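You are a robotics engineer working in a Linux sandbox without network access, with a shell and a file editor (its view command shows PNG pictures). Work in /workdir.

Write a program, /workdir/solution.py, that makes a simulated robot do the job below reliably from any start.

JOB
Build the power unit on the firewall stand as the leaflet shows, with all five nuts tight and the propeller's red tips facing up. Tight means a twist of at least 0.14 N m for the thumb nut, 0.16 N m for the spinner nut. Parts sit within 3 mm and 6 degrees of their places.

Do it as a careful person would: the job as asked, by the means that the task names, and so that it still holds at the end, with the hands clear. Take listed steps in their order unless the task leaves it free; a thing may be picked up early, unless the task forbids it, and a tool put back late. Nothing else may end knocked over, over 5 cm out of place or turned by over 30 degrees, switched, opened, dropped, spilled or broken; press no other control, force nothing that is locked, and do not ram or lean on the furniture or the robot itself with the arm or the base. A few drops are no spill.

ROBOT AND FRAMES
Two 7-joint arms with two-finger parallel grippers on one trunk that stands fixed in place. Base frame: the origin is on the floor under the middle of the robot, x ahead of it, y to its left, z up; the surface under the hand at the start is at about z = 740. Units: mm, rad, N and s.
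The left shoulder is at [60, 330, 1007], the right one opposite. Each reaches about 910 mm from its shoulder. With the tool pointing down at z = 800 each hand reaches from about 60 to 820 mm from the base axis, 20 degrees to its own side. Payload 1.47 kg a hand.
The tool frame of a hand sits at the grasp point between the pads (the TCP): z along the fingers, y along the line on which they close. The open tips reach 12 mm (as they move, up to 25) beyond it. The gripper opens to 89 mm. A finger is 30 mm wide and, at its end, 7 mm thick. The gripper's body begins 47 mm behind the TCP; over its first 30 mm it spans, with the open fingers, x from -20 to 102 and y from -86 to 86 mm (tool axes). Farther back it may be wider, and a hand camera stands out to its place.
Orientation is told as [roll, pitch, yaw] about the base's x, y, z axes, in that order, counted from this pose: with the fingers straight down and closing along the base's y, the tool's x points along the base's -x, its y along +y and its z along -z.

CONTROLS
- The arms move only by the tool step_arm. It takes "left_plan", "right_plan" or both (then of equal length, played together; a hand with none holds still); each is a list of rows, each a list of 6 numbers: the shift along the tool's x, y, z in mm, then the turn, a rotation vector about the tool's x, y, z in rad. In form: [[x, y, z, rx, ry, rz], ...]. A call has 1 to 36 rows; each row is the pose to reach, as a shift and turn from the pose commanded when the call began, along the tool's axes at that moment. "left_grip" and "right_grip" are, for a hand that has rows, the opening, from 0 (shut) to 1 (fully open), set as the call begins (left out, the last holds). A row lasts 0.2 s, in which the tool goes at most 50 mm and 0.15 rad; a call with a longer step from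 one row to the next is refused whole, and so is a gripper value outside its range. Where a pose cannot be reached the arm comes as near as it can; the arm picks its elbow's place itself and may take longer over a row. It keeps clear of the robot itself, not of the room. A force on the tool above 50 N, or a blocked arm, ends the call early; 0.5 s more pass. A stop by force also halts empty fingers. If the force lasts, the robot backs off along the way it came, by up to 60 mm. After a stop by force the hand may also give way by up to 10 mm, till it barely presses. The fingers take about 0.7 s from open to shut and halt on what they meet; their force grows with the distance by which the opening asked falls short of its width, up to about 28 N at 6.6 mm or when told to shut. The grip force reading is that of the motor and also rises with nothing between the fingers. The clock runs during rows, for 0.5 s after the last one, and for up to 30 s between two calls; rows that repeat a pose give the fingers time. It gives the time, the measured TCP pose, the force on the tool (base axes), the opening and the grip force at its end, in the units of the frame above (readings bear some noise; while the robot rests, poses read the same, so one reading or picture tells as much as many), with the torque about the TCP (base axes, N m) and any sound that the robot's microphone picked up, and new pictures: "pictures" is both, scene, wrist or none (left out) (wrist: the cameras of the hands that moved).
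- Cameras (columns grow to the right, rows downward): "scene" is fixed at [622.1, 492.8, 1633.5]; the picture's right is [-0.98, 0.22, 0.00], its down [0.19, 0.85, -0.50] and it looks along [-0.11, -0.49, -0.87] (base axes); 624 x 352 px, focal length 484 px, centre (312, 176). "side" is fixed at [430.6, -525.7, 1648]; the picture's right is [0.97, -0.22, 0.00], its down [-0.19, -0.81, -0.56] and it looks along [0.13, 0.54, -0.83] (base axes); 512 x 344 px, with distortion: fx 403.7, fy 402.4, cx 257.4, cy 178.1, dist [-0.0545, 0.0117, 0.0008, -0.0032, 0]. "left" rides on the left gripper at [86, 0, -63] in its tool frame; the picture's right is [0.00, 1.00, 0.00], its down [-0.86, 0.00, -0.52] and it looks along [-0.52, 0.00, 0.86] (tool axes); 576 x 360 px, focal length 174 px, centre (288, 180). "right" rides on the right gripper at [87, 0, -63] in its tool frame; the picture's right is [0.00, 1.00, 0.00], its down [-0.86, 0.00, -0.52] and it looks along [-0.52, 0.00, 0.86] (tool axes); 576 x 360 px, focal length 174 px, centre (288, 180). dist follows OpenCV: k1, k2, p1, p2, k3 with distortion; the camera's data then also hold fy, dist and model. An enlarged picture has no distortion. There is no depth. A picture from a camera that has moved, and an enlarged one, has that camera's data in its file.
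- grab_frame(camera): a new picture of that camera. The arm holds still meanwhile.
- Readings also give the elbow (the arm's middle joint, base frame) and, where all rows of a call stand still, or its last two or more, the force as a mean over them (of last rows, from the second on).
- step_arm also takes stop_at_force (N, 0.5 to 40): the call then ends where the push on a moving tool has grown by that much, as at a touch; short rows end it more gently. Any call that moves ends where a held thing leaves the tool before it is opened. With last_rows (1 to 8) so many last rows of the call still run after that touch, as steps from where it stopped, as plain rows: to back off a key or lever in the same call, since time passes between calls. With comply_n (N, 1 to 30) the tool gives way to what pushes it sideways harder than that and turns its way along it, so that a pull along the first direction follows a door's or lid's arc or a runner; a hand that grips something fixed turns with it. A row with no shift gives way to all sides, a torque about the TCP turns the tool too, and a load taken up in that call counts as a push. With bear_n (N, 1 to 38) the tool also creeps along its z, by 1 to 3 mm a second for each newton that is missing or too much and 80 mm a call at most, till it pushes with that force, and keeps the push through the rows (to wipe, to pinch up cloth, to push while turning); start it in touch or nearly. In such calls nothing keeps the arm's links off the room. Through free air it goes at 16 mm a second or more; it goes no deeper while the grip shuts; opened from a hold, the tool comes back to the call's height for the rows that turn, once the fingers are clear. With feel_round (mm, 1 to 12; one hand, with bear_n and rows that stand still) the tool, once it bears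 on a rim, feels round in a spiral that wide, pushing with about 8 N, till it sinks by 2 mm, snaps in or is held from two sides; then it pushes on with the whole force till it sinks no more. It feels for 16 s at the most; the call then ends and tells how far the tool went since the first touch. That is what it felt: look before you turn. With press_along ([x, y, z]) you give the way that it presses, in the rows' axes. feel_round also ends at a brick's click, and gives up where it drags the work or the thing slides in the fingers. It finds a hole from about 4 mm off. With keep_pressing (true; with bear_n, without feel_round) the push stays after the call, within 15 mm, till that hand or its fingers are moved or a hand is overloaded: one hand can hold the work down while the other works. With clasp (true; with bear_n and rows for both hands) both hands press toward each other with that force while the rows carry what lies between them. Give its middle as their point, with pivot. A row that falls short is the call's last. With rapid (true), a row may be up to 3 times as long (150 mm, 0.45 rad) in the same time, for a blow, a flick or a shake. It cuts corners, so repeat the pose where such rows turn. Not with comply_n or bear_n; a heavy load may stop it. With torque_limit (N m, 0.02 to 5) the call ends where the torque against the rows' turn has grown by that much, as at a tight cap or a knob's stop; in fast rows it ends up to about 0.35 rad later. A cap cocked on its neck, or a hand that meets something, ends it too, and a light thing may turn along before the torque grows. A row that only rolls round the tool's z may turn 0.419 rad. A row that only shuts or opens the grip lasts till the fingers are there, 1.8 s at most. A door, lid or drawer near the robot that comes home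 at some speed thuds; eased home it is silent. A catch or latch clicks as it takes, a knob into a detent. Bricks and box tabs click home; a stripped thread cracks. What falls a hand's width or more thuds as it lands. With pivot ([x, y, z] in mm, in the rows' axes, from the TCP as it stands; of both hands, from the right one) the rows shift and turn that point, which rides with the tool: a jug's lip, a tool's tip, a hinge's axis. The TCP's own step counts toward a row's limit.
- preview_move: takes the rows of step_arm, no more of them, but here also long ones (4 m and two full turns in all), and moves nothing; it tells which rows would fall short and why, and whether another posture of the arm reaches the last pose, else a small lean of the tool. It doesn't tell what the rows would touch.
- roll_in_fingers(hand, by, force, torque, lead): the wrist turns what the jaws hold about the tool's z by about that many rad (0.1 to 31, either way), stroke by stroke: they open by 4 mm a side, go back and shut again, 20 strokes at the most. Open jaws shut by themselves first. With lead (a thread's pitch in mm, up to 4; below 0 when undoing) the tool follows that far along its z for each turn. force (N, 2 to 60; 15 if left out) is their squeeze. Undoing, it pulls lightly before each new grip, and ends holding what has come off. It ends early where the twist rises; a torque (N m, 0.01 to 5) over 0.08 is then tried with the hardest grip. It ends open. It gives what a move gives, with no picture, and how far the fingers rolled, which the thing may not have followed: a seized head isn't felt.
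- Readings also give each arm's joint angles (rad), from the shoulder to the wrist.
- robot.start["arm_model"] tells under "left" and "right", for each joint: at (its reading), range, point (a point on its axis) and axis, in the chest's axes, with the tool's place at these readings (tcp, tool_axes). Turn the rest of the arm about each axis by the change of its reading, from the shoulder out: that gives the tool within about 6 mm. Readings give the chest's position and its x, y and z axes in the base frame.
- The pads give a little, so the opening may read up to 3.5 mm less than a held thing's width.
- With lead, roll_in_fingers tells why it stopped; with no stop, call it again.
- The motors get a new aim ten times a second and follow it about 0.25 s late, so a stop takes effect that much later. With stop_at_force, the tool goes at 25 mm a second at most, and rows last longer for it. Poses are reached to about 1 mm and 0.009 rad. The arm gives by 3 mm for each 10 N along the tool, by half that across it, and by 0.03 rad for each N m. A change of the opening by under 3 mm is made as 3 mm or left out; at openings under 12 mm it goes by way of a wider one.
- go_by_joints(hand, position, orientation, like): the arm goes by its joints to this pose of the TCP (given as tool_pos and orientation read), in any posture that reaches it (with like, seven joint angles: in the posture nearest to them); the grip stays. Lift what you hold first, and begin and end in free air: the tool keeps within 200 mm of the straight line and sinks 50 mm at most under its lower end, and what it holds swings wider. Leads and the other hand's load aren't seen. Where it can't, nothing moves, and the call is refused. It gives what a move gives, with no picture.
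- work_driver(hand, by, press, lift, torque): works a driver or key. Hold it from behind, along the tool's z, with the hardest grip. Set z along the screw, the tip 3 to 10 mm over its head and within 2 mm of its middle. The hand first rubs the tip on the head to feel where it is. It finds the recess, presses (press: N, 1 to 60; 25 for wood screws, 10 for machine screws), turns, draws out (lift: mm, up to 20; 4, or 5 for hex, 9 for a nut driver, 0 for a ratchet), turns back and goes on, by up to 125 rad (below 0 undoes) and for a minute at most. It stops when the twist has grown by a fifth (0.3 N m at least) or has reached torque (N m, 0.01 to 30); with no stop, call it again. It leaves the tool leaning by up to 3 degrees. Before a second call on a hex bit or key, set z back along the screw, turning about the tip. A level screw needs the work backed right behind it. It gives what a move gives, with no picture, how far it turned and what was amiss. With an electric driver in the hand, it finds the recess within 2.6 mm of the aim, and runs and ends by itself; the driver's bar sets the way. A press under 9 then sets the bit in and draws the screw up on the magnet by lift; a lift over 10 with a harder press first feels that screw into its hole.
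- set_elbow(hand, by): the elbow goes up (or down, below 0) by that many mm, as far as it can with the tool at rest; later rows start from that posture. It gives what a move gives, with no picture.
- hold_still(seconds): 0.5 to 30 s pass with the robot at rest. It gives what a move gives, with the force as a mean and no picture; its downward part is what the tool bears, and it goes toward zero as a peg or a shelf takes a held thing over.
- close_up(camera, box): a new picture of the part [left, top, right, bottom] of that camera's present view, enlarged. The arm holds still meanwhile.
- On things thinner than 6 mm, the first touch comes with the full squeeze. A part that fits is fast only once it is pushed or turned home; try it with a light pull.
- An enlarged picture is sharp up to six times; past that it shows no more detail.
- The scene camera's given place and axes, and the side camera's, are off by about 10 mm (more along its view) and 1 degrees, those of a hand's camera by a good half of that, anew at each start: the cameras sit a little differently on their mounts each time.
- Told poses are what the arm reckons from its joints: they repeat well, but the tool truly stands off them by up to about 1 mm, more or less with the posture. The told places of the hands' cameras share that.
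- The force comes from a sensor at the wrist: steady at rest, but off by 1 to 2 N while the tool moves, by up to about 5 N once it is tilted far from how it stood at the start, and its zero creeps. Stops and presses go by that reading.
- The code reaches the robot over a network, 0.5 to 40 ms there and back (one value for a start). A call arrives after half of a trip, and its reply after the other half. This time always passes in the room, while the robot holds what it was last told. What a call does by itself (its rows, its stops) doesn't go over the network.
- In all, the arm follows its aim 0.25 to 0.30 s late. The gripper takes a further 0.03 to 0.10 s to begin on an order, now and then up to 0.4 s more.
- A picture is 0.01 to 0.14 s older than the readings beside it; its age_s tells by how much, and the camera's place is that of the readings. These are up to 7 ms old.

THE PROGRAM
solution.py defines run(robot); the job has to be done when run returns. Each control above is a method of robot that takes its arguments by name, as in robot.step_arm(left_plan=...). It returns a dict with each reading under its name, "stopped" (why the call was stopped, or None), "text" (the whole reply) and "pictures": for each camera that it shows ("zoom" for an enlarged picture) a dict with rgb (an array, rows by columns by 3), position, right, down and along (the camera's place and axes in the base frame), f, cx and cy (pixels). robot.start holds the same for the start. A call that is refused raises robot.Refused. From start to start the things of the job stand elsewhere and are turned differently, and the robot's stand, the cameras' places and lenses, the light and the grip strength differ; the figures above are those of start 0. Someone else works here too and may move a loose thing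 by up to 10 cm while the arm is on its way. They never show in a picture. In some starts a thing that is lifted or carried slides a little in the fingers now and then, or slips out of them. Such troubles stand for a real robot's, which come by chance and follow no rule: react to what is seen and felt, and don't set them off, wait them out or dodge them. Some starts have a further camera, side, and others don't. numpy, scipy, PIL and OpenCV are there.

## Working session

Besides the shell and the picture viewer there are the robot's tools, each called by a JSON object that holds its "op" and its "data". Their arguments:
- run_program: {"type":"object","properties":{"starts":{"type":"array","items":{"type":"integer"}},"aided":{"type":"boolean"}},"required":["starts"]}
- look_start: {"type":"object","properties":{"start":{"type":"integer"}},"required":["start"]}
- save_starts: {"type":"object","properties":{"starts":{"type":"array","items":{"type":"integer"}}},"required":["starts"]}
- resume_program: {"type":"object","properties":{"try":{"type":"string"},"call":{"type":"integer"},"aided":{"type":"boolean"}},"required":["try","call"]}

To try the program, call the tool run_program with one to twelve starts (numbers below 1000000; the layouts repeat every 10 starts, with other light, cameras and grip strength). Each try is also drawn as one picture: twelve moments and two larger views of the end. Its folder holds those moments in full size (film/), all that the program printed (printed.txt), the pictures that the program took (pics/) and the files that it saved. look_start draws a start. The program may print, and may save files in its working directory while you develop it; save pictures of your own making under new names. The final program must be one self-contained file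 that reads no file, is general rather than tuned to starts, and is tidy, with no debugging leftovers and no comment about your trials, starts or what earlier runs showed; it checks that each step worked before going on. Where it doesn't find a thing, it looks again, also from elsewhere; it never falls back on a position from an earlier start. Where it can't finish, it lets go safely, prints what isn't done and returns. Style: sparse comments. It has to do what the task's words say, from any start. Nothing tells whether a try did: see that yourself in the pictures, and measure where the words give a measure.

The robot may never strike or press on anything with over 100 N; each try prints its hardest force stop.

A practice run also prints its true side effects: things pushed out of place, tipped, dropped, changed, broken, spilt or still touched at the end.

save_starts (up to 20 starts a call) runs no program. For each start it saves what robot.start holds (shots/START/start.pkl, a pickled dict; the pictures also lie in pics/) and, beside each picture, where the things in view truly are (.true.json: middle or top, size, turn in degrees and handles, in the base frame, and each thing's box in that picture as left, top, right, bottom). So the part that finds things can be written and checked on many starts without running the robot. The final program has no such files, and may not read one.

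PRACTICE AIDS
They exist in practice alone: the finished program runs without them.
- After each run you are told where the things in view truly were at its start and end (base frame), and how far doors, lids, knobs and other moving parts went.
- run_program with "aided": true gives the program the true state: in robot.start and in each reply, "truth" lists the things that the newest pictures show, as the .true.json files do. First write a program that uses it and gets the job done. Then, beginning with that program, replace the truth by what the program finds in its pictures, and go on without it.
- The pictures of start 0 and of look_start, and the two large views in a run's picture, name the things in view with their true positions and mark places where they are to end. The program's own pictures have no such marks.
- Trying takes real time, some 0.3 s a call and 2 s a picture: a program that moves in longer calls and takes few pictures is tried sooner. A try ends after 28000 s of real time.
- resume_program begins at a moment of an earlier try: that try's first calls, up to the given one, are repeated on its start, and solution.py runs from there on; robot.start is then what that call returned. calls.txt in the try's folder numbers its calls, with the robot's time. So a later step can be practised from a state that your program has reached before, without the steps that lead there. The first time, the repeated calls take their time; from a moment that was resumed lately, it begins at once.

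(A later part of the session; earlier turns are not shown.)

View /workdir/runs/025_start113/film.png

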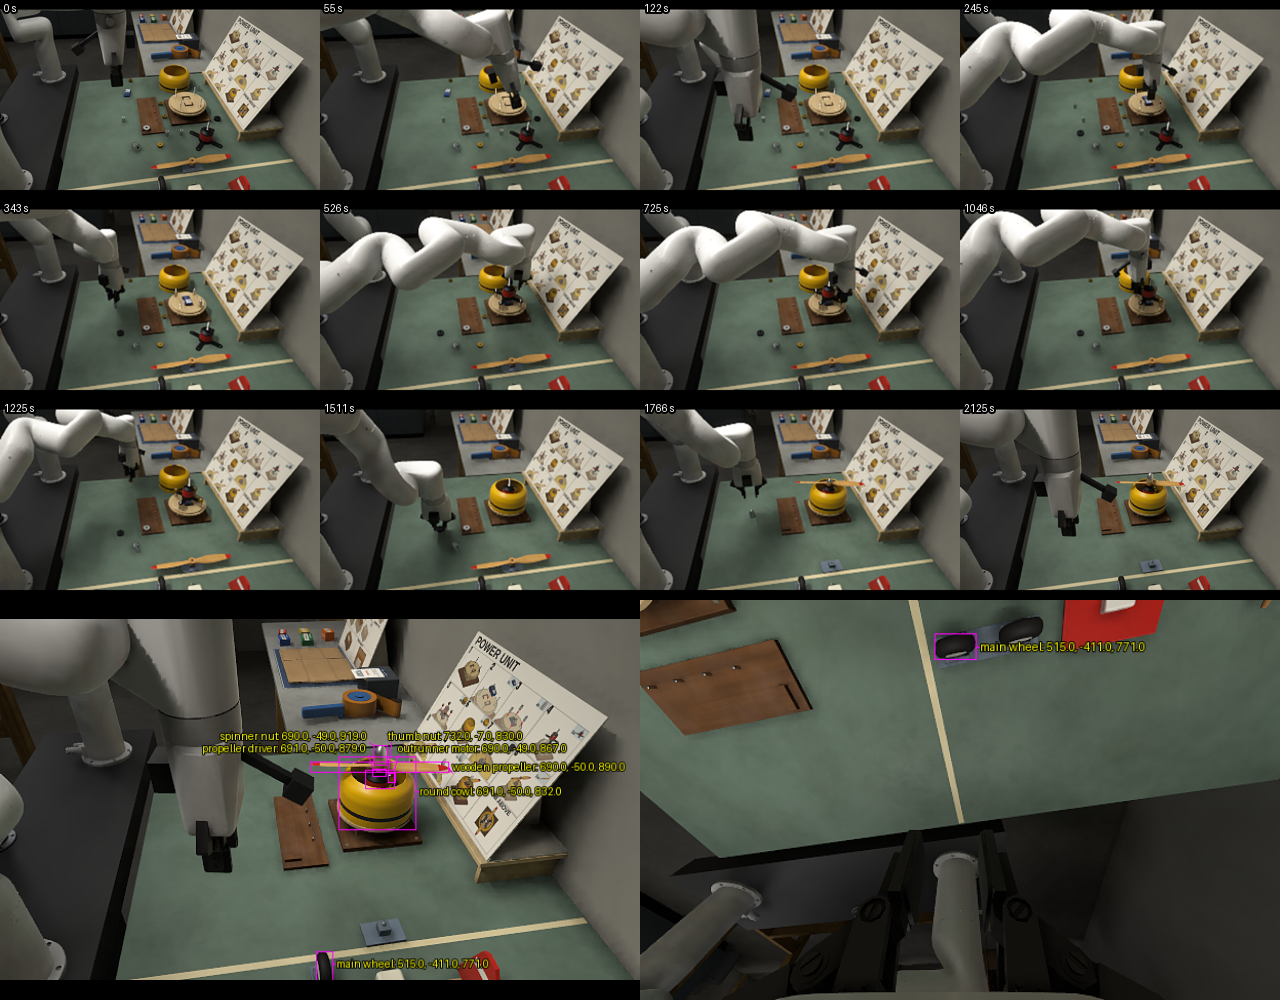

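```bash
cd /workdir/dev; wc -l p*.py; cat p8_job.py
```

```text
  274 p1_core.py
  160 p2_hand.py
   63 p3_stand.py
   86 p4_world.py
  261 p5_see.py
  274 p6_cell.py
  342 p7_grip.py
  345 p8_job.py
    5 pano.py
 1810 total


# ---------------------------------------------------------------- the job

class Seat:
    """Where a part belongs: on a stud or else in the middle, at height z; entry is the top of what it slips over."""

    def __init__(self, kind, z, entry, stud=None, tight=None):
        self.kind, self.z, self.entry, self.stud, self.tight = kind, z, entry, stud, tight

    def __str__(self):
        name = {"nut": "thumb nut", "spinner": "spinner nut"}.get(self.kind, self.kind)
        return name if self.stud is None else f"{name} on stud {self.stud + 1}"


STUD_ORDER = (0, 3, 1, 2)
SEATS = ([Seat("controller", WALL_Z, WALL_Z + 5)] + [Seat("standoff", WALL_Z, STUD_Z, i) for i in STUD_ORDER]
         + [Seat("motor", MOTOR_Z, STUD_Z)] + [Seat("nut", NUT_Z, STUD_Z, i, 0.14) for i in STUD_ORDER]
         + [Seat("cowl", LIP_Z, SHAFT_Z), Seat("driver", DRIVER_Z, SHAFT_Z), Seat("propeller", PROP_Z, SHAFT_Z),
            Seat("washer", WASHER_Z, SHAFT_Z), Seat("spinner", SPINNER_Z, SHAFT_Z, tight=0.16)])
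ATTEMPTS = 6
STROKE_STEP = 0.07
STROKE_GRIPS = (  # lean, and the place along the fingertips that keeps their lower corner next to the nut's axis
    (0.0, 0), (0.0, 7), (0.0, -7), (0.1, -7), (0.2, -8), (0.28, -9), (0.35, -10), (0.5, -11.5), (0.6, -12),
    (0.7, -12.5))
NUT_PLAY = 7.0


class Job(Handler):
    done = 0

    def seated(self, seat):
        point = self.on_stand(0, 0, seat.z) if seat.stud is None else self.stud(seat.stud, seat.z)
        return Part(seat.kind, point, self.stand[3] + np.pi)

    def wanted(self):
        """The kinds of the parts that may still be loose."""
        return [seat.kind for i, seat in enumerate(SEATS) if i >= (len(self.built) if seat.tight else self.done)]

    def persist(self, what, action, *arguments):
        """Tries an action again after a mishap, each time with a fresh look round."""
        for attempt in range(ATTEMPTS):
            try:
                if attempt:
                    self.let_go()
                    self.survey(self.wanted(), thorough=attempt > 1)
                return action(*arguments)
            except (Failed, self.robot.Refused) as trouble:
                print(f"{what}: {trouble}")
        raise Failed(f"{what} did not work out")

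    # ------------------------------------------------------------ fetching

    def plan_fitting(self, part, seat):
        """The best grip that takes an upright part to its seat, with the hand's yaw there, or None."""
        goal, solids, way_out = self.seated(seat), self.solids(part), self.way_out(part)
        best, plan = -np.inf, None
        for hand, lean in itertools.product(self.hands, LEANS):
            eases = {}
            for grip in carrying_grips(hand, part, lean):
                yaws = ALL_YAWS
                if part.kind in SYMMETRY:
                    yaws = goal.yaw - grip.turn(lean) + np.arange(0, 6.28, SYMMETRY[part.kind])
                keys = [round(wrap(yaw) / 0.05) for yaw in yaws]
                for key, yaw in zip(keys, yaws):
                    if key not in eases:
                        eases[key] = self.ease(hand, grip.pose(goal.foot, yaw, lean), (seat.entry + 13 - seat.z) * UP,
                                               grip.loose, solids)
                places = [(eases[key], yaw) for key, yaw in zip(keys, yaws) if eases[key] is not None]
                if places and max(places)[0] + 14 - 3 * lean > best:
                    score = self.ease_of_taking(grip, solids, way_out)
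                    if score is not None and score + max(places)[0] > best:
                        best, plan = score + max(places)[0], (grip, max(places)[1])
        return plan

    def plan_clearing(self, part):
        """A grip and a pose that take a neighbour away from a part; the propeller only if no other can go."""
        def gap(other):
            return min(solid.distance(part.middle[None])[0] for solid in other.solids())

        others = [other for other in self.parts if other is not part and gap(other) < 110]
        others.sort(key=lambda other: (other.kind == "propeller", gap(other)))
        return next(filter(None, map(self.plan_relay, others)), None)

    def detour(self, part, seat):
        """A grip and a pose that bring a part nearer to being fitted: stood up, set elsewhere or given room."""
        if part.lying:
            plan = self.plan_righting(part) or self.plan_relay(part, self.plan_righting)
        else:
            plan = self.plan_relay(part, lambda moved: self.plan_fitting(moved, seat))
        return plan or self.plan_clearing(part)

    def fetch(self, seat):
        """Picks up a part for a seat; gives the grip and the hand's yaw at the seat."""
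        for _ in range(5):
            parts = sorted((part for part in self.parts if part.kind == seat.kind),
                           key=lambda part: apart(part.foot, self.seated(seat).foot))
            if not parts:
                raise Failed("it was not found")
            plan = next(filter(None, (self.plan_fitting(part, seat) for part in parts if not part.lying)), None)
            if plan:
                self.take(plan[0])
                return plan
            plan = next(filter(None, (self.detour(part, seat) for part in parts)), None)
            if not plan:
                break
            self.carry(*plan)
        raise Failed("no hand can get to it")

    def is_shut_in(self, part):
        """Whether the growing unit will be in the way of every ordinary grip on a loose part."""
        last = max(i for i, seat in enumerate(SEATS) if seat.kind == part.kind)
        solids = self.solids(part) + [solid for seat in SEATS[:last] for solid in self.seated(seat).solids()]
        grips = (grip for lean in LEANS for hand in self.hands for grip in carrying_grips(hand, part, lean))
        way_out = self.way_out(part)
        return all(self.ease_of_taking(grip, solids, way_out) is None for grip in grips)

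    def make_room(self):
        for _ in range(6):
            parts = (part for part in self.parts if apart(part.middle, self.stand) < 220 and self.is_shut_in(part))
            plan = next(filter(None, (self.plan_relay(part) or self.plan_clearing(part) for part in parts)), None)
            if not plan:
                return
            say("make room", plan[0].part.kind, plan[0].part.foot)  #DBG
            self.carry(*plan)

    # ------------------------------------------------------------ fitting

    def inspect(self, grip):
        """Measures how the part sits in the fingers."""
        hand, part = grip.hand, grip.part
        grip.follow(hand.pose)
        part.locate_held(hand.look(part.middle, part.frame), hand.pose[3])
        if part.kind == "propeller":
            part.follow_blades(hand.look())
        before = grip.foot  #DBG
        grip.record(hand.pose)
        say("held", part.kind, grip.foot - before, np.degrees(part.tilt), part.share, true_error(part))  #DBG

    def insert(self, grip, seat, yaw):
        """Lines the part up over its seat and lowers it; tells whether it went in."""
        hand, goal = grip.hand, self.seated(seat)
        self.inspect(grip)
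        lean = grip.upright_lean()
        if seat.kind in SYMMETRY:
            yaw += wrap(goal.yaw - grip.turn(lean) - yaw, SYMMETRY[seat.kind])
        pose = grip.pose(at_height(goal.foot, seat.entry + 4), yaw, lean)
        hand.move(pose)
        if apart(hand.tcp, pose) > 0.35:
            hand.move(pose)
        inside = min(seat.entry - 3, WALL_Z - 3 if seat.kind == "cowl" else np.inf)
        for _ in range(3):
            hand.shift((seat.z - 0.5 - grip.foot_height()) * UP, pace=2, stop_at_force=4 if seat.tight else 7)
            self.check(grip)
            say("  down", hand.tcp[:2] - pose[:2], hand.force, grip.foot_height() - seat.z, bool(hand.stopped))  #DBG
            if grip.foot_height() < (inside if seat.tight else seat.z + 2):
                return True
            hand.play([hand.pose] * 3, bear_n=8, feel_round=3, press_along=(hand.axes.T @ -UP).tolist())
            self.check(grip)
            say("  feel", hand.tcp[:2] - pose[:2], hand.force, grip.foot_height() - seat.z, (hand.stopped or "")[30:110])  #DBG
            if grip.foot_height() > inside:
                break
        return grip.foot_height() < inside

    def find_askew(self, hand, seat):
        """None if the part shows on its seat, from where the hand is or from higher up; else the part as it sits."""
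        askew = []
        for height in (None, 170, 230):
            goal, part = self.seated(seat), self.seated(seat)
            if height:
                self.travel(hand, self.vantage(hand, goal.middle, height, (height - 200) / 50), FULL_OPEN)
            score = self.sight(hand, part, 4)
            say("sits", seat.kind, part.foot - goal.foot, np.degrees(wrap(part.yaw - goal.yaw)), score, true_error(goal))  #DBG
            if score > 0.4 and apart(part.foot, goal.foot) < 2.5 and abs(wrap(part.yaw - goal.yaw)) < 0.08:
                return None
            askew += [part] * int(score > 0.5)
        if len(askew) < 2:
            raise Failed("it does not show on its seat")
        return askew[-1]

    def put_on(self, seat):
        """Takes a part to its seat and lets go of it there; gives the hand."""
        grip, yaw = self.fetch(seat)
        above = at_height(self.seated(seat).foot, seat.entry + 13)
        self.travel(grip.hand, grip.pose(above, yaw, grip.upright_lean()), load=grip.load())
        for _ in range(3):
            self.check(grip)
            went_on = self.insert(grip, seat, yaw)
            past_thread = seat.kind == "nut" and grip.foot_height() < seat.z + 2.3
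            if went_on and not past_thread:
                self.release(grip)
                self.built.append(self.seated(seat))
                return grip.hand
            grip.hand.shift((above[2] - grip.foot_height()) * UP, pace=10)
            if past_thread:
                self.turn_over(grip)
                raise Failed("it did not catch the thread, and has been turned over")
        raise Failed("it would not go on")

    def fit(self, seat):
        for _ in range(3):
            hand = self.put_on(seat)
            askew = None if seat.tight else self.find_askew(hand, seat)
            if askew is None:
                return
            self.built.pop()
            self.parts.append(askew)
        raise Failed("it stays askew")

    # ------------------------------------------------------------ screwing

    def plan_stroke(self):
        """The hand with the best room for a clockwise sweep round the last nut, and its poses, taken from the nut.

        A sweep should span an eighth of a turn, the step at which the knurl settles between the fingers.
        """
        nut, best, plan = self.built[-1], 0.0, None
        solids, shape = self.solids(nut), hand_shape(2 * nut.radius + NUT_PLAY)
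        low = nut.foot[2] + (1.6 if nut.kind == "nut" else 4)
        for hand, (lean, along) in itertools.product(self.hands, STROKE_GRIPS):
            poses = [pinch(hand, nut, yaw, lean, 2 * nut.radius, nut.foot, low, along)[0].start
                     for yaw in hand.outward(nut.foot) + np.arange(2.8, -2.8, -STROKE_STEP)]
            rooms, joints = [], None
            for pose in poses:
                joints = hand.solve(lifted(pose, 3 * UP), joints)
                slack, clear = (0, 0) if joints is None else self.room(hand, joints, shape, solids)
                rooms.append(min(slack / 2, clear, 4.4) + 0.001 * min(slack, 2 * clear + 40))
            for first in range(len(poses) - 9):
                trust = (1 - 0.3 * lean - 0.005 * abs(along)) * 0.7 ** self.repeats(hand, poses[first])
                for count in range(9, min(32, len(poses) - first + 1), 2):
                    room = min(rooms[first:first + count])
                    merit = trust * count / (count + 9) * max(room - 1, 0) ** 0.5 * (1 if count > 12 else 0.5)
                    if merit > best:
                        best, plan = merit, (hand, [lifted(pose, -nut.foot) for pose in poses[first:first + count]])
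                        self.why = lean, along, count, room  #DBG
        if plan is None:
            raise Failed("there is no room to turn it")
        return plan

    def unclasp(self, hand):
        """Opens the fingers round the last nut; gives the shift of the hand that would ease the nut's pull on them."""
        force = hand.force
        hand.grip(2 * self.built[-1].radius + NUT_PLAY)
        return 0.08 * hand.axes[:, 1] * ((force - hand.force) @ hand.axes[:, 1])

    def stroke(self, hand, poses, limit, slow=False):
        """Shuts the fingers on the nut, turns till the twist is at limit, opens them and turns back.

        Gives the angle turned, whether the limit was met, and the shift that would centre the hand better.
        """
        hand.play(poses[::1 if slow else 2] + poses[-1:], 0.0, loaded=True, torque_limit=limit)
        stopped, spread = hand.stopped or "", hand.opening - 2 * self.built[-1].radius
        angle = wrap(poses[0][3] - hand.pose[3])
        shift = self.unclasp(hand)
        log("  st", angle, limit, shift / 0.08, spread, hand.tcp - poses[min(max(round(angle / STROKE_STEP), 0), len(poses) - 1)][:3], hand.joints[2], stopped[:70])  #DBG
        if stopped and "torque" not in stopped:
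            raise Failed("the hand was held up")
        if not -4.5 < spread < (10 if stopped else 2.5):
            raise Failed("the fingers came off it")
        hand.play(poses[max(round(angle / STROKE_STEP) - 1, 0)::-2] + poses[:1] * 2, loaded=True)
        return angle, bool(stopped) and spread < 2.5, shift

    def tighten(self, hand, sweep, axis, twist):
        """Turns a nut till it keeps resisting with more than twist, then as far as the fingers can."""
        centre, turns, resisted = axis, 0.0, []
        while sum(resisted[-5:]) < 3:
            if turns > 13:
                raise Failed("it does not get tight")
            slow = any(resisted) or turns > 8
            poses = [lifted(pose, axis) for pose in sweep[:15 if slow else None]]
            angle, met, shift = self.stroke(hand, poses, twist + (0.05 if turns < 9 else 0.01), slow)
            turns += angle / (2 * np.pi)
            resisted.append(met)
            axis = centre + np.clip(axis + shift * (not met) - centre, -2, 2)
        note_tight(self, hand, turns, axis)  #DBG
        with contextlib.suppress(Failed):
            for first in (0, 2):
                self.stroke(hand, [lifted(pose, axis) for pose in sweep[first:first + 15]], 0.5)
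        return axis  #DBG

    def screw(self, seat):
        hand, sweep = self.plan_stroke()
        self.use(hand)
        nut = self.built[-1]
        start = lifted(sweep[0], nut.foot)
        self.remember(hand, start)
        say("stroke", hand.name, start, self.why)  #DBG
        self.travel(hand, lifted(start, 25 * UP), 2 * nut.radius + NUT_PLAY)
        try:
            hand.move(start, pace=4, stop_at_force=6)
            if hand.tcp[2] > start[2] + 2:
                raise Failed("the fingers met something")
            hand.move(start)
            hand.grip(0.0)
            found = hand.opening > 2 * nut.radius - 4.5
            axis = nut.foot + self.unclasp(hand)
            if not found:
                self.built.pop()
                raise Failed("it is not on its thread")
            axis = (  #DBG
            self.tighten(hand, sweep, axis, seat.tight)
            ); probe(self, hand, sweep, axis, seat)  #DBG
        finally:
            hand.shift(25 * UP)

    # ------------------------------------------------------------ all steps

    def mount(self, seat):
        """Fits a part, unless an earlier attempt has left it on its seat, and tightens it."""
        if not seat.tight and sum(part.kind == seat.kind for part in self.parts) == self.wanted().count(seat.kind):
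            del self.built[self.done:]
        if len(self.built) == self.done:
            self.fit(seat)
        if seat.tight:
            self.screw(seat)
        self.done += 1

    def build(self):
        self.find_stand()
        for hand in self.hands[::-1]:
            self.learn_camera(hand)
        self.survey(self.wanted())
        self.persist("making room", self.make_room)
        for seat in SEATS:
            self.persist(seat, self.mount, seat)

    def withdraw(self):
        with contextlib.suppress(Failed, self.robot.Refused):
            self.let_go()
        for hand in self.hands:
            try:
                self.park(hand)
            except (Failed, self.robot.Refused) as trouble:
                print(f"The {hand.name} hand is not parked, as {trouble}.")


def run(robot):
    job = Job(robot)
    try:
        job.build()
        print("The power unit is built and all five nuts are tight.")
    except (Failed, robot.Refused) as trouble:
        print(f"Stopped, as {trouble}. Not done: {', '.join(str(seat) for seat in SEATS[job.done:])}.")
    if job.stand is not None:
        job.withdraw()
```

```bash
cd /workdir/dev; cat p5_see.py
```

```text
# ---------------------------------------------------------------- the parts

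SIZES = {  # radius, radius of the hole, height
    "controller": (13.5, 0.0, 15.0), "standoff": (7.0, 3.0, 25.0), "motor": (25.0, 0.0, 93.0),
    "nut": (9.8, 2.5, 12.0), "cowl": (77.0, 54.5, 88.0), "driver": (13.8, 4.25, 10.0),
    "propeller": (12.0, 4.25, 12.0), "washer": (13.0, 4.25, 4.0), "spinner": (13.3, 4.0, 37.0),
    "board": (45.0, 0.0, 8.0), "rest": (22.5, 0.0, 4.0)}
PROFILES = {
    "spinner": [(13.3, 0), (13.3, 13), (12.9, 18), (11.6, 24), (9.1, 30), (6.0, 34), (1.5, 37)],
    "cowl": [(76.7, 0), (76.7, 52), (76.0, 62), (73.5, 72), (67.0, 81), (57.5, 88)],
    "motor": [(25.0, 11), (25.0, 41)]}
BOXES = {"controller": (13, 27, 5.9), "board": (45, 118, 4), "rest": (35, 22.5, 2)}
SYMMETRY = {"controller": 2 * np.pi, "motor": np.pi / 2, "propeller": np.pi, "board": np.pi, "rest": np.pi}
ON_REST = TABLE + 22
LYING_TILT = {"nut": np.pi / 2, "standoff": np.pi / 2, "driver": np.pi / 2, "spinner": 1.87}


def convex_body(kind):
    """Points whose hull is the part's main body."""
    if kind in BOXES:
        corners = np.array(list(itertools.product((1, -1), repeat=3)))
        return np.vstack([corners * (BOXES[kind] - bevel) for bevel in 1 - np.eye(3)]) + BOXES[kind][2] * UP
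    radius, _, height = SIZES[kind]
    return np.vstack([ring(r, z, 48) for r, z in PROFILES.get(kind, [(radius, 0), (radius, height)])])


def ring(radius, z, count=16):
    return arc(z * UP, radius, count)[:, :3]


def patch(xs, ys, z):
    return np.array(list(itertools.product(xs, ys, [z])), float)


def rectangle(left, right, near, far, z, count):
    corners = np.array([[left, near, z], [right, near, z], [right, far, z], [left, far, z]], float)
    return np.vstack([line(a, b, count) for a, b in zip(corners, np.roll(corners, -1, axis=0))])


def crosswise(outline):
    return np.vstack([placed(outline, 0, rot_z((k + 0.5) * np.pi / 2)) for k in range(4)])


BODIES = {kind: convex_body(kind) for kind in SIZES}
MOTOR_ARMS = crosswise(np.vstack([
    line([32, -9.3, 0], [60, -9.3, 0], 12), arc(np.array([60.0, 0, 0]), 9.3, 14, 0, np.pi / 2),
    line([60, 9.3, 0], [32, 9.3, 0], 12), flipped(arc(np.array([60.0, 0, 0]), 3.0, 14))]))
BLADES = np.array([-100, -85, -70, -55, 55, 70, 85, 100])
MARKS = {  # the paints that a part shows, and where
    "board": [("brown", patch((-38, 0, 38), np.arange(-110, 111, 20), 8))],
    "rest": [("slate", patch(np.arange(-30, 31, 10), (-19, 19), 4))],
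    "cowl": [("yellow", ring(62, 85, 40))],
    "motor": [("grey", ring(20, 42)), ("grey", crosswise(rectangle(35, 64, -6, 6, 3, 4))[:, :3])],
    "controller": [("blue", rectangle(-12, 12, -26, 26, 11, 8)[:, :3]),
                   ("steel", patch((-8, 0, 8), range(4, 24, 3), 12))],
    "propeller": [("red", patch((-132, -124, 124, 132), (-3, 0, 3), 6)), ("blade", patch(BLADES, (-8, 0, 8), 6))],
    "standoff": [("steel", ring(5, 25))],
    "washer": [("steel", np.vstack([ring(7, 4), ring(11, 4)]))],
    "driver": [("grey", np.vstack([ring(7, 10), ring(12, 9), ring(11, 3)]))],
    "nut": [("brass", np.vstack([ring(5, 11), ring(8, 10), ring(8, 2)]))],
    "spinner": [("chrome", np.vstack([ring(r, z, 8) for r, z in ((9, 4), (9, 11), (8, 18), (6, 25), (3, 31))]))]}


class Part:
    """foot is the middle of its underside; the third of its axes points to its top."""

    def __init__(self, kind, foot, yaw=0.0, tilt=0.0):
        self.kind, self.foot, self.axes = kind, np.array(foot, float), rot_z(yaw) @ rot_y(tilt)
        self.radius, self.hole, self.height = SIZES[kind]

    @property
    def yaw(self):
        return bearing(self.axes[:, 1]) - np.pi / 2

    @property
    def tilt(self):
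        return np.arccos(np.clip(self.axes[2, 2], -1, 1))

    @property
    def lying(self):
        return self.tilt > 0.8

    @property
    def unusual(self):
        """Whether it rests in a way that takes more to believe."""
        if self.kind == "propeller":
            return abs(self.foot[2] - ON_REST) > 10
        return self.kind != "nut" and self.lying != (self.kind == "spinner")

    @property
    def middle(self):
        return self.foot + self.axes[:, 2] * self.height / 2

    @property
    def top(self):
        return self.points()[:, 2].max() if self.lying else self.foot[2] + self.height

    @property
    def frame(self):
        """How wide a picture of it has to be."""
        return {"controller": 85, "motor": 170, "cowl": 200, "propeller": 75, "spinner": 65}.get(self.kind, 55)

    def points(self):
        return BODIES[self.kind] @ self.axes.T + self.foot

    def settle(self):
        """Lets it fall onto the table, on whichever end or side is lowest."""
        way, middle = self.axes[:, 2], self.middle
        if abs(way[2]) > 0.7:
            self.foot, self.axes = at_height(self.foot + self.height * way * (way[2] < 0), TABLE), rot_z(self.yaw)
        else:
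            self.axes = rot_z(bearing(way)) @ rot_y(LYING_TILT[self.kind])
            self.foot = middle - self.axes[:, 2] * self.height / 2
            self.foot[2] += TABLE - self.points()[:, 2].min()

    def solids(self):
        at, z, yaw = self.foot, self.foot[2], self.yaw
        if self.lying:
            heights = self.points()[:, 2]
            return [Solid(self.middle, (self.height / 2, self.radius), heights.min(), heights.max(), yaw)]
        if self.kind == "controller":
            return [Solid(at, (13.5, 27.5), z, z + 15, yaw)]
        if self.kind == "motor":
            return [Solid(at, r, z, z + h) for r, h in ((25, 43), (19, 48), (12.5, 53), (4, 93))] + [
                Solid(at, (69, 9), z, z + 3, yaw + a) for a in (np.pi / 4, -np.pi / 4)]
        if self.kind == "cowl":
            return [Solid(at, r, z, z + h, bore=b) for r, b, h in ((78, 68, 70), (72, 60, 80), (64, 54, 88))]
        if self.kind == "propeller":
            return [Solid(at, 12, z, z + 12), Solid(at, (25, 8.5), z, z + 12, yaw)] + [
                Solid(at + way * 82 * heading(yaw), (58, 13), z - 2, z + 14, yaw) for way in (1, -1)]
        if self.kind == "board":
            return [Solid(at, (45, 118), z, z + 8, yaw), Solid(at + self.axes @ [-24, -96, 0], (17, 7), z, z + 16, yaw)
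                    ] + [Solid(at + self.axes @ [24, y, 0], 3, z, z + 18) for y in (-46, 2, 50, 98)]
        if self.kind == "rest":
            return [Solid(at, (35, 22.5), z, z + 4, yaw), Solid(at, 10, z, z + 22), Solid(at, 4, z, z + 30)]
        return [Solid(at, self.radius, z, z + self.height)]

    # ------------------------------------------------------------ how it looks

    def silhouette(self, view, count):
        pixels = view.project(self.points())
        order = cv2.convexHull(pixels.astype(np.float32), returnPoints=False, clockwise=True)[:, 0]
        order = np.r_[order, order[0]]
        ends = np.r_[0, np.cumsum(np.linalg.norm(np.diff(pixels[order], axis=0), axis=1))]
        place = np.interp((np.arange(count) + 0.5) / count * ends[-1], ends, np.arange(len(ends)))
        first, second = (BODIES[self.kind][order[place.astype(int) + k]] for k in (0, 1))
        return np.hstack([first + (place % 1)[:, None] * (second - first), unit(second - first)])

    def outline(self, view):
        """The edges that show in a picture, in the part's own frame."""
        eye = (view.eye - self.foot) @ self.axes
        if self.kind == "motor":
            arms = MOTOR_ARMS.copy()
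            arms[:, 2] = 3.0 * (np.sum(np.cross(arms[:, 3:], UP) * (eye - arms[:, :3]), axis=1) < 0)
            return np.vstack([arms, self.silhouette(view, 50)])
        edges = [self.silhouette(view, 30 if self.kind in ("standoff", "propeller") else 70)]
        if self.kind == "controller":
            edges.append(rectangle(-10, 10, 1, 25, 11.8, 10))
        elif self.kind == "spinner" and self.lying:
            edges += [arc(z * UP, self.radius, 16, bearing(eye), 1.0) for z in (0, 13)]
        elif self.kind == "spinner":
            edges.append(arc(13 * UP, self.radius, 50, bearing(eye), 1.6))
        elif self.hole and not 0 < eye[2] < self.height:
            face = self.height * UP * (eye[2] > 0)
            rings = np.vstack([flipped(arc(face, self.hole, 80 if self.kind == "cowl" else 30))]
                              + [arc(face, self.radius, 50)] * (self.kind != "cowl"))
            edges.append(rings if eye[2] > 0 else flipped(rings))
        return np.vstack(edges)

    def likeness(self, view, shifts=np.zeros((1, 3))):
        """How much the picture looks like the part, from 0 to 1, at each of the shifts."""
        def painted(paint, points):
            pixels = view.project(points @ self.axes.T + self.foot + shifts[:, None])
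            seen = view.inside(pixels, 1)
            return np.sum(view.sample(pixels, paint) * seen, axis=1) / np.maximum(seen.sum(axis=1), len(points) / 2)

        marks, outline = MARKS[self.kind], self.outline(view)
        facing = unit(view.eye - self.middle) @ self.axes
        if self.kind == "standoff" and self.lying:
            marks = [("steel", np.vstack([ring(3, z, 6) for z in (3, 12, 22)]))]
        elif self.kind == "spinner" and self.lying:
            flutes = [self.radius * heading(bearing(facing) + a) for a in np.linspace(-0.8, 0.8, 12)]
            outline = np.vstack([outline] + [line(at + UP, at + 12 * UP, 4) for at in flutes])
        elif self.kind == "spinner":  # only the patch that mirrors the ceiling stands out
            marks = [("chrome", 23 * UP + 13 * unit(facing + UP) + np.vstack([ring(3, 0), ring(6, -1.5)]))]
        rim = self.silhouette(view, 24)[:, :3]
        halo = rim + 4 * unit(rim - BODIES[self.kind].mean(axis=0))
        paint = np.mean([painted(*mark) for mark in marks], axis=0) - 0.8 * painted(marks[0][0], halo)
        gap = max(1.3, 0.7 * view.scale(self.middle))
        return (paint + edge_scores(view, placed(outline, self.foot, self.axes), shifts, gap)) / 2

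    def seek(self, view, within, turns, pivot=None, steps=4):
        """Moves the part to the shift, and the turn about pivot, at which it looks most like the picture."""
        shifts, foot, axes, best = level_grid(within, within / steps), self.foot, self.axes, (-1.0, None, None)
        pivot = self.middle if pivot is None else pivot
        for turn in turns:
            self.foot, self.axes = pivot + rot_z(turn) @ (foot - pivot), rot_z(turn) @ axes
            scores = self.likeness(view, shifts)
            if scores.max() > best[0]:
                best = scores.max(), self.foot + shifts[np.argmax(scores)], self.axes
        score, self.foot, self.axes = best
        return score

    def fit(self, view, spread, frame=np.eye(3)):
        """Fits the part to the picture's edges, and gives the share of its outline that was found.

        spread: how far it may be off along and about the axes of frame.
        """
        middle, axes, x = self.middle, self.axes, np.zeros(6)
        tolerance = max(0.9, 0.25 * view.scale(middle))

        def pose(x):
            turned = rot(frame @ x[3:]) @ axes
            return middle + frame @ x[:3] - turned[:, 2] * self.height / 2, turned

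        for reaches in ((3.5, 2.5), (2.5, 2, 2)):
            outline = self.outline(view)
            x, share = fit_outline([view], lambda x, _: placed(outline, *pose(x)), x, np.maximum(spread, 1e-4),
                                   tolerance * np.array(reaches), tolerance=tolerance)
            self.foot, self.axes = pose(x)
        return share

    def locate(self, view, within, steps=4):
        """Finds a part that stands or lies within so many mm of where it is thought to be; gives its likeness."""
        turns = self.lying or self.kind in SYMMETRY and self.kind != "propeller"
        reach = 0.3 if self.lying or self.kind == "controller" else 0.08
        while within > 1.5:
            self.seek(view, within, np.linspace(-reach, reach, 7) if turns else [0.0], steps=steps)
            within, reach = within / 3.5, reach / 3
        share = self.fit(view, [1, 1, 0, 0, 0, 0.05 * turns])
        score = (2 * self.likeness(view)[0] + share) / 3
        if view.size[0] < 1000: note("locate", view, kind=self.kind, foot=self.foot, axes=self.axes, share=score, pts=placed(self.outline(view), self.foot, self.axes))  #DBG
        return score

    def locate_held(self, view, yaw):
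        """Finds the part between fingers that point along yaw; that it has slid or tilted has to show clearly."""
        foot, axes, turn = self.foot, self.axes, 0.03 * (self.kind in ("controller", "motor"))
        fits = [(0.33, foot, axes)]
        for shift in patch(range(-8, 9), (-1.5, 0, 1.5), 0) @ rot_z(yaw).T:
            for spread, doubt in (([1.5, 1.5, 0, 0, 0, turn], 0.0), ([1.5, 1.5, 2, 0.004, 0.05, turn], 0.08)):
                self.foot, self.axes = foot + shift, axes
                share = self.fit(view, spread, rot_z(yaw))
                fits.append((share - doubt - 0.02 * np.linalg.norm(self.foot - foot), self.foot, self.axes))
        share, self.foot, self.axes = max(fits, key=lambda fit: fit[0])
        note("held", view, kind=self.kind, foot=self.foot, axes=self.axes, share=share, pts=placed(self.outline(view), self.foot, self.axes))  #DBG
        self.share = share  #DBG

    def follow_blades(self, view):
        """Turns a propeller to where the ends of its blades show in a wide picture."""
        turns = np.linspace(-0.45, 0.45, 181)
        reaches = np.r_[np.arange(-134, -90, 3), np.arange(92, 135, 3)]
        points = self.foot + 6 * UP + reaches[:, None] * np.array([heading(self.yaw + t) for t in turns])[:, None]
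        pixels = view.project(points)
        paint = np.where(np.abs(reaches) > 120, view.sample(pixels, "red"), 0.3 * view.sample(pixels, "blade"))
        amount = np.sum(paint * view.inside(pixels, 1), axis=1)
        near = np.abs(turns - turns[np.argmax(np.convolve(amount, np.hanning(25), "same"))]) < 0.15
        if amount.max() > 1.5:
            self.axes = rot_z(np.average(turns, weights=near * np.maximum(amount - amount.max() / 3, 0))) @ self.axes
        if view.size[0] < 1000: note("blades", view, kind=self.kind, foot=self.foot, axes=self.axes, share=amount.max(), pts=self.foot + 6 * UP + np.outer(reaches, heading(self.yaw)))  #DBG
```

```bash
cd /workdir/dev; cat p6_cell.py
```

```text
# ---------------------------------------------------------------- the work place

DOME = np.array([np.cos(e) * heading(a) - np.sin(e) * UP for e in (0, 0.6, 1.2) for a in np.arange(10) * 0.628])
FITTINGS = [  # boxes in the stand's frame: x, y, half sizes and top
    (0, 0, 85, 85, PLATE_Z), (0, 21.75, 17.5, 9.75, WALL_Z + 5), (0, -21.75, 17.5, 9.75, WALL_Z + 5),
    (-175, -410, 18, 77, 802), (-80, -410, 22, 48, 788), (-180, -540, 60, 65, 790), (40, -413, 47, 23, 748),
    (40, -420, 6, 52, 770), (40, -427, 6, 45, 800), (40, -434, 6, 38, 852),
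    (165, 205, 15, 8, 800), (165, -205, 15, 8, 800)]


class Cell:
    """The hands, what stands around them and the ways between it."""

    def __init__(self, robot):
        self.robot = robot
        self.hands = [Hand(robot, "right"), Hand(robot, "left")]
        self.stand = None
        self.parts, self.holders, self.built = [], [], []

    def other(self, hand):
        return self.hands[hand is self.hands[0]]

    def on_stand(self, x, y, z):
        return at_height(self.stand[:3] + rot_z(self.stand[3]) @ [x, y, 0], z)

    def from_stand(self, points):
        return (points - self.stand[:3]) @ rot_z(self.stand[3])

    def stud(self, index, z):
        return self.on_stand(*STUD_CIRCLE * heading(np.pi / 4 + index * np.pi / 2)[:2], z)

    def solids(self, but=None):
        fixed = [Solid(self.stand, (3000, 3000), 0, TABLE), Solid(self.stand, 72, 0, WALL_Z),
                 Solid(self.stand, 81, LIP_Z - 6, LIP_Z)]
        fixed += [Solid(self.stud(i, 0), 4.5, 0, STUD_Z) for i in range(4)]
        fixed += [Solid(self.on_stand(x, y, 0), half, 0, top, self.stand[3]) for x, y, *half, top in FITTINGS]
        things = self.parts + self.holders + self.built
        return fixed + [solid for thing in things if thing is not but for solid in thing.solids()]

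    def room(self, hand, joints, shape, solids):
        """Slack and clearance of a posture; shape: points of the hand and its load in the tool frame."""
        tcp, axes, pivots, _ = hand.frames(joints)
        arm = np.vstack([pivots[4] + t * (pivots[3] - pivots[4]) + 65 * DOME for t in (0, 0.2, 0.4, 0.6)])
        solids = solids + [Solid(self.other(hand).parking, 110, 1000, 1400)]
        return hand.slack(joints, pivots[4]), min(
            clearance(shape @ axes.T + tcp, solids, self.stand), clearance(arm, solids, self.stand))

    def margin(self, hand, poses, shape, solids):
        """The least slack and clearance along poses."""
        least, joints = np.array([99.0, 99.0]), None
        for pose in poses:
            before, joints = joints, hand.solve(pose, joints)
            if joints is None or (before is not None and np.abs(joints - before).max() > 0.7):
                return -np.ones(2)
            least = np.minimum(least, self.room(hand, joints, shape, solids))
            if least.min() < 0:
                break
        return least

    def exits(self, hand, pose, joints, shape, solids, gap):
        """Poses in free air that lie in a clear straight line from pose, each with its joints."""
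        if joints is None:
            return []
        inward = heading(bearing(hand.shoulder - pose[:3]))
        least = min(self.room(hand, joints, shape, solids)[1], 0.6 * gap) - 2
        found = [(pose, joints)]
        for way in (UP, UP + 0.4 * inward, UP + 1.2 * inward, -tool_axes(*pose[3:])[:, 2]):
            last = joints
            for length in range(15, 250, 15):
                out = lifted(pose, length * way)
                last = hand.solve(out, last)
                if last is None or out[2] > 1080 or self.room(hand, last, shape, solids)[1] < least:
                    break
                if length % 45 == 0 or length == 15:
                    found.append((out, last))
        return [(out, last) for out, last in found if self.room(hand, last, shape, solids)[1] > gap]

    def route(self, hand, goal, shape):
        """The pose from which the arm can go by its joints to a place over goal, and the joints there."""
        solids = self.solids()

        def detour(pair):
            (first, _), (last, _) = pair
            return first[2] + last[2] + apart(first, hand.pose) + apart(last, goal)

        for gap in (20, 9):
            pairs = itertools.product(self.exits(hand, hand.pose, hand.joints, shape, solids, gap),
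                                      self.exits(hand, goal, hand.solve(goal), shape, solids, gap))
            for (first, begin), (_, end) in sorted(pairs, key=detour):
                count = int(np.abs(end - begin).max() * 400 / gap) + 2
                order = np.linspace(0, 1, count)[np.argsort(np.arange(count) % 5)]
                if all(self.room(hand, begin + t * (end - begin), shape, solids)[1] > gap for t in order):
                    return first, end
            say("travel: none", gap, hand.pose, goal)  #DBG
        raise Failed("there is no clear way for the arm")

    def go_straight(self, hand, goal, shape, opening=None):
        """Goes gently if the way leads close by something."""
        points, solids = shape @ tool_axes(*goal[3:]).T, self.solids()
        close = any(clearance(points + tcp, solids, self.stand) < 4 for tcp in np.linspace(hand.tcp, goal[:3], 12))
        if close: log("gently", goal[:3] - hand.tcp)  #DBG
        hand.move(goal, opening, **GENTLY if close else {})

    def travel(self, hand, goal, opening=None, load=None):
        """Takes the hand to a pose: straight up, over by its joints and straight down, as low as is clear."""
        shape = hand_shape(hand.opening if opening is None else max(opening, hand.opening))
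        shape = shape if load is None else np.vstack([shape, load])
        first, joints = self.route(hand, goal, shape)
        hand.stopped = None
        if first is not hand.pose:
            self.go_straight(hand, first, shape)
        if not hand.stopped:
            hand.swing(joints)
        if not hand.stopped:
            self.go_straight(hand, goal, shape, opening)
        if hand.stopped or np.linalg.norm(hand.tcp - goal[:3]) > 5:
            say("travel: short", hand.stopped, hand.pose, goal)  #DBG
            raise Failed("it slipped out of the fingers" if hand.lost_hold else "the arm was held up")

    def park(self, hand):
        if np.linalg.norm(hand.tcp - hand.parking) > 10:
            self.travel(hand, np.r_[hand.parking, hand.outward(hand.parking), 0])

    def use(self, hand):
        """Clears the other hand away, and shifts all places to where this one reckons the stand to be."""
        self.park(self.other(hand))
        if hand.stand is not None:
            for thing in self.parts + self.holders + self.built:
                thing.foot = thing.foot + hand.stand[:3] - self.stand[:3]
            self.stand = hand.stand

    def vantage(self, hand, point, height, turn=0.0, lean=0.3):
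        """A pose whose camera looks down on point, or comes as near to that as the arm can."""
        solids = self.solids()
        inward = heading(bearing(hand.shoulder - point))
        for back in range(0, 320, 15):
            eye = point + height * UP + back * inward
            yaw = hand.outward(eye) + turn
            for tilt in (lean, lean / 2, 0):
                pose = np.r_[eye - tool_axes(yaw, tilt) @ hand.lens_place, yaw, tilt]
                slack, clear = self.margin(hand, [pose], hand_shape(FULL_OPEN), solids)
                if slack > 10 and clear > 22:
                    return pose
        raise Failed("there is no place to look from")


# ---------------------------------------------------------------- looking round

BLOBS = {  # the radius of the blob that a part's first paint makes, and how far off its centre may be
    "board": (45, 80), "rest": (25, 24), "cowl": (70, 30), "motor": (28, 20), "propeller": (8, 4),
    "controller": (14, 20), "nut": (10, 5), "driver": (14, 7), "washer": (13, 5), "spinner": (10, 9),
    "standoff": (7, 4)}
LOOKOUTS = [[(20, 170), (-120, 275), (-250, 120)], [(50, 50), (-10, 290), (-140, 60), (-280, 250)]]


class Looker(Cell):
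    def find_stand(self):
        for _ in range(3):
            for camera in ("right", "left", "scene"):
                view = View(self.robot.grab_frame(camera=camera)["pictures"][camera], np.zeros(6))
                pose = spot_stand(view, [680, 0], 280)
                if pose is not None:
                    self.stand = pose * [1, 1, 0, 1]
                    return
            for hand in self.hands:
                hand.shift([30, 40 * hand.side, 0])
        raise Failed("the stand was not found")

    def learn_camera(self, hand):
        """Looks at the stand from several sides, to find both its place and how the camera sits."""
        self.use(hand)
        views, poses, centre = [], [], self.on_stand(0, 0, WALL_Z)
        for extra in (0, 30):
            for turn, lean, height in ((2.1, 0.0, 220), (1.1, 0.1, 200), (0.0, 0.1, 290), (0.0, 0.6, 190),
                                       (-1.1, 0.1, 200), (-2.1, 0.0, 220)):
                self.travel(hand, self.vantage(hand, centre, height + extra, -turn * hand.side, lean), FULL_OPEN)
                view = hand.look(centre, 200)
                pose = spot_stand(view, centre, 40)
                if pose is not None:
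                    views.append(view)
                    poses.append(pose)
            if len(views) >= 5:
                hand.mount, hand.stand, share = calibrate(views, poses)
                say("calib", hand.name, len(views), hand.stand, share)  #DBG
                if share > 0.6:
                    self.stand = hand.stand
                    return
        raise Failed("the stand could not be measured")

    def bears(self, kind, point, level):
        """Whether a part at point can rest at that level."""
        x, y, _ = self.from_stand(point)
        if x < -465 or not -358 < y < 318:
            return False
        if level == COWL_TOP_Z:
            return np.hypot(x, y) < 200 and any(part.kind == "cowl" for part in self.built)
        if kind == "propeller":
            return True
        if max(abs(x), abs(y)) < 85:
            return level == (WALL_Z if np.hypot(x, y) < 72 else PLATE_Z)
        boards = [holder.solids() for holder in self.holders if holder.kind == "board"]
        under = [solid for solids in boards for solid in solids[:2 if kind == "washer" else 1]]
        floor = max([TABLE] + [s.high for s in under if s.distance(at_height(point, TABLE + 4)[None])[0] < 0])
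        return abs(floor - level) < 1

    def guesses(self, kind, view, blob, solids):
        """The ways in which a part may rest so that it shows at blob, each with its likeness."""
        levels = (WALL_Z, TABLE + 16, PLATE_Z, TABLE + 8, TABLE)
        for tilt in sorted({0.0, LYING_TILT.get(kind, 0.0)}):
            model = Part(kind, np.zeros(3), 0.0, tilt)
            mark = model.middle if tilt else MARKS[kind][0][1][:, 2].mean() * UP + [128 * (kind == "propeller"), 0, 0]
            height = mark[2] - model.points()[:, 2].min() if tilt else mark[2]
            for level in (COWL_TOP_Z, ON_REST, TABLE) if kind == "propeller" else levels:
                pivot = view.on_level(view.project(blob), level + height)
                sight_line = pivot + np.outer(np.arange(3, 200, 3), unit(view.eye - pivot))
                if not self.bears(kind, pivot, level) or clearance(sight_line, solids, self.stand) < 0:
                    continue
                if kind in ("board", "rest"):
                    turns = self.stand[3] + np.linspace(-0.3, 0.3, 7)
                elif tilt:
                    turns = np.arange(0, 2 * np.pi if kind == "spinner" else np.pi, 0.26)
                else:
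                    turns = np.arange(0, *{"propeller": (2 * np.pi, 0.06), "controller": (2 * np.pi, 0.17),
                                           "motor": (np.pi / 2, 0.13)}.get(kind, (1, 1)))
                part = Part(kind, pivot - mark, 0.0, tilt)
                if part.seek(view, BLOBS[kind][1], turns, pivot) > 0.25:
                    yield part.locate(view, max(BLOBS[kind][1] / 3, 2)) - 0.1 * part.unusual, part

    def candidates(self, kind, views):
        (paint, marks), solids = MARKS[kind][0], self.solids()
        for view, level in itertools.product(views, (TABLE, COWL_TOP_Z) if kind == "propeller" else (TABLE,)):
            centre = self.on_stand(-150, 0, level + marks[:, 2].mean())
            for blob in view.blobs(paint, BLOBS[kind][0], centre, 400)[:40]:
                yield from self.guesses(kind, view, blob, solids)

    def interpret(self, views, wanted):
        """Finds the wanted parts in the views: the large ones first, as they hide and mimic the small ones."""
        self.parts, self.holders = [], []
        for kinds in (("board", "rest"), ("cowl", "motor", "propeller", "controller"),
                      ("nut", "driver", "washer", "spinner", "standoff")):
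            known = self.holders if "board" in kinds else self.parts
            found = [guess for kind in kinds if kind in wanted or known is self.holders
                     for guess in self.candidates(kind, views)]
            found.sort(key=lambda guess: -guess[0] - 0.1 * (guess[1].kind == "spinner"))  # a mirror shows less well
            for score, part in found:
                plain = part.kind in ("nut", "washer") or part.kind == "standoff" and not part.lying
                taken = [solid for thing in self.parts + self.built for solid in thing.solids()]
                core = part.foot + np.outer(np.linspace(min(0.4 * part.height, 7), part.height, 5), part.axes[:, 2])
                if (score > (0.66 if plain else 0.48) and clearance(core, taken, self.stand) > 3
                        and sum(thing.kind == part.kind for thing in known) < max(wanted.count(part.kind), 1)):
                    known.append(part)
                    part.score = score  #DBG

    def survey(self, wanted, thorough=False):
        """Finds the loose parts; looks from further places if any is missing."""
        seen = []
        for lookouts in LOOKOUTS:
            for hand in sorted(self.hands, key=lambda h: np.linalg.norm(h.tcp - h.parking) < 10):
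                self.use(hand)
                for x, y in lookouts:
                    point = self.on_stand(x, y * hand.side, TABLE)
                    turn = wrap(self.stand[3] + np.pi - hand.outward(point))
                    self.travel(hand, self.vantage(hand, point, 300, turn), FULL_OPEN)
                    view = hand.panorama()
                    seen.append((view, view.eye - hand.stand[:3]))
                    note("pano", view, stand=hand.stand, hand=hand.name, wanted=wanted, built=[(p.kind, p.foot, p.yaw) for p in self.built])  #DBG
            for view, offset in seen:
                view.eye = self.stand[:3] + offset
            self.interpret([view for view, _ in seen], wanted)
            report_survey(self, wanted)  #DBG
            if len(self.parts) == len(wanted) and not thorough:
                return
```

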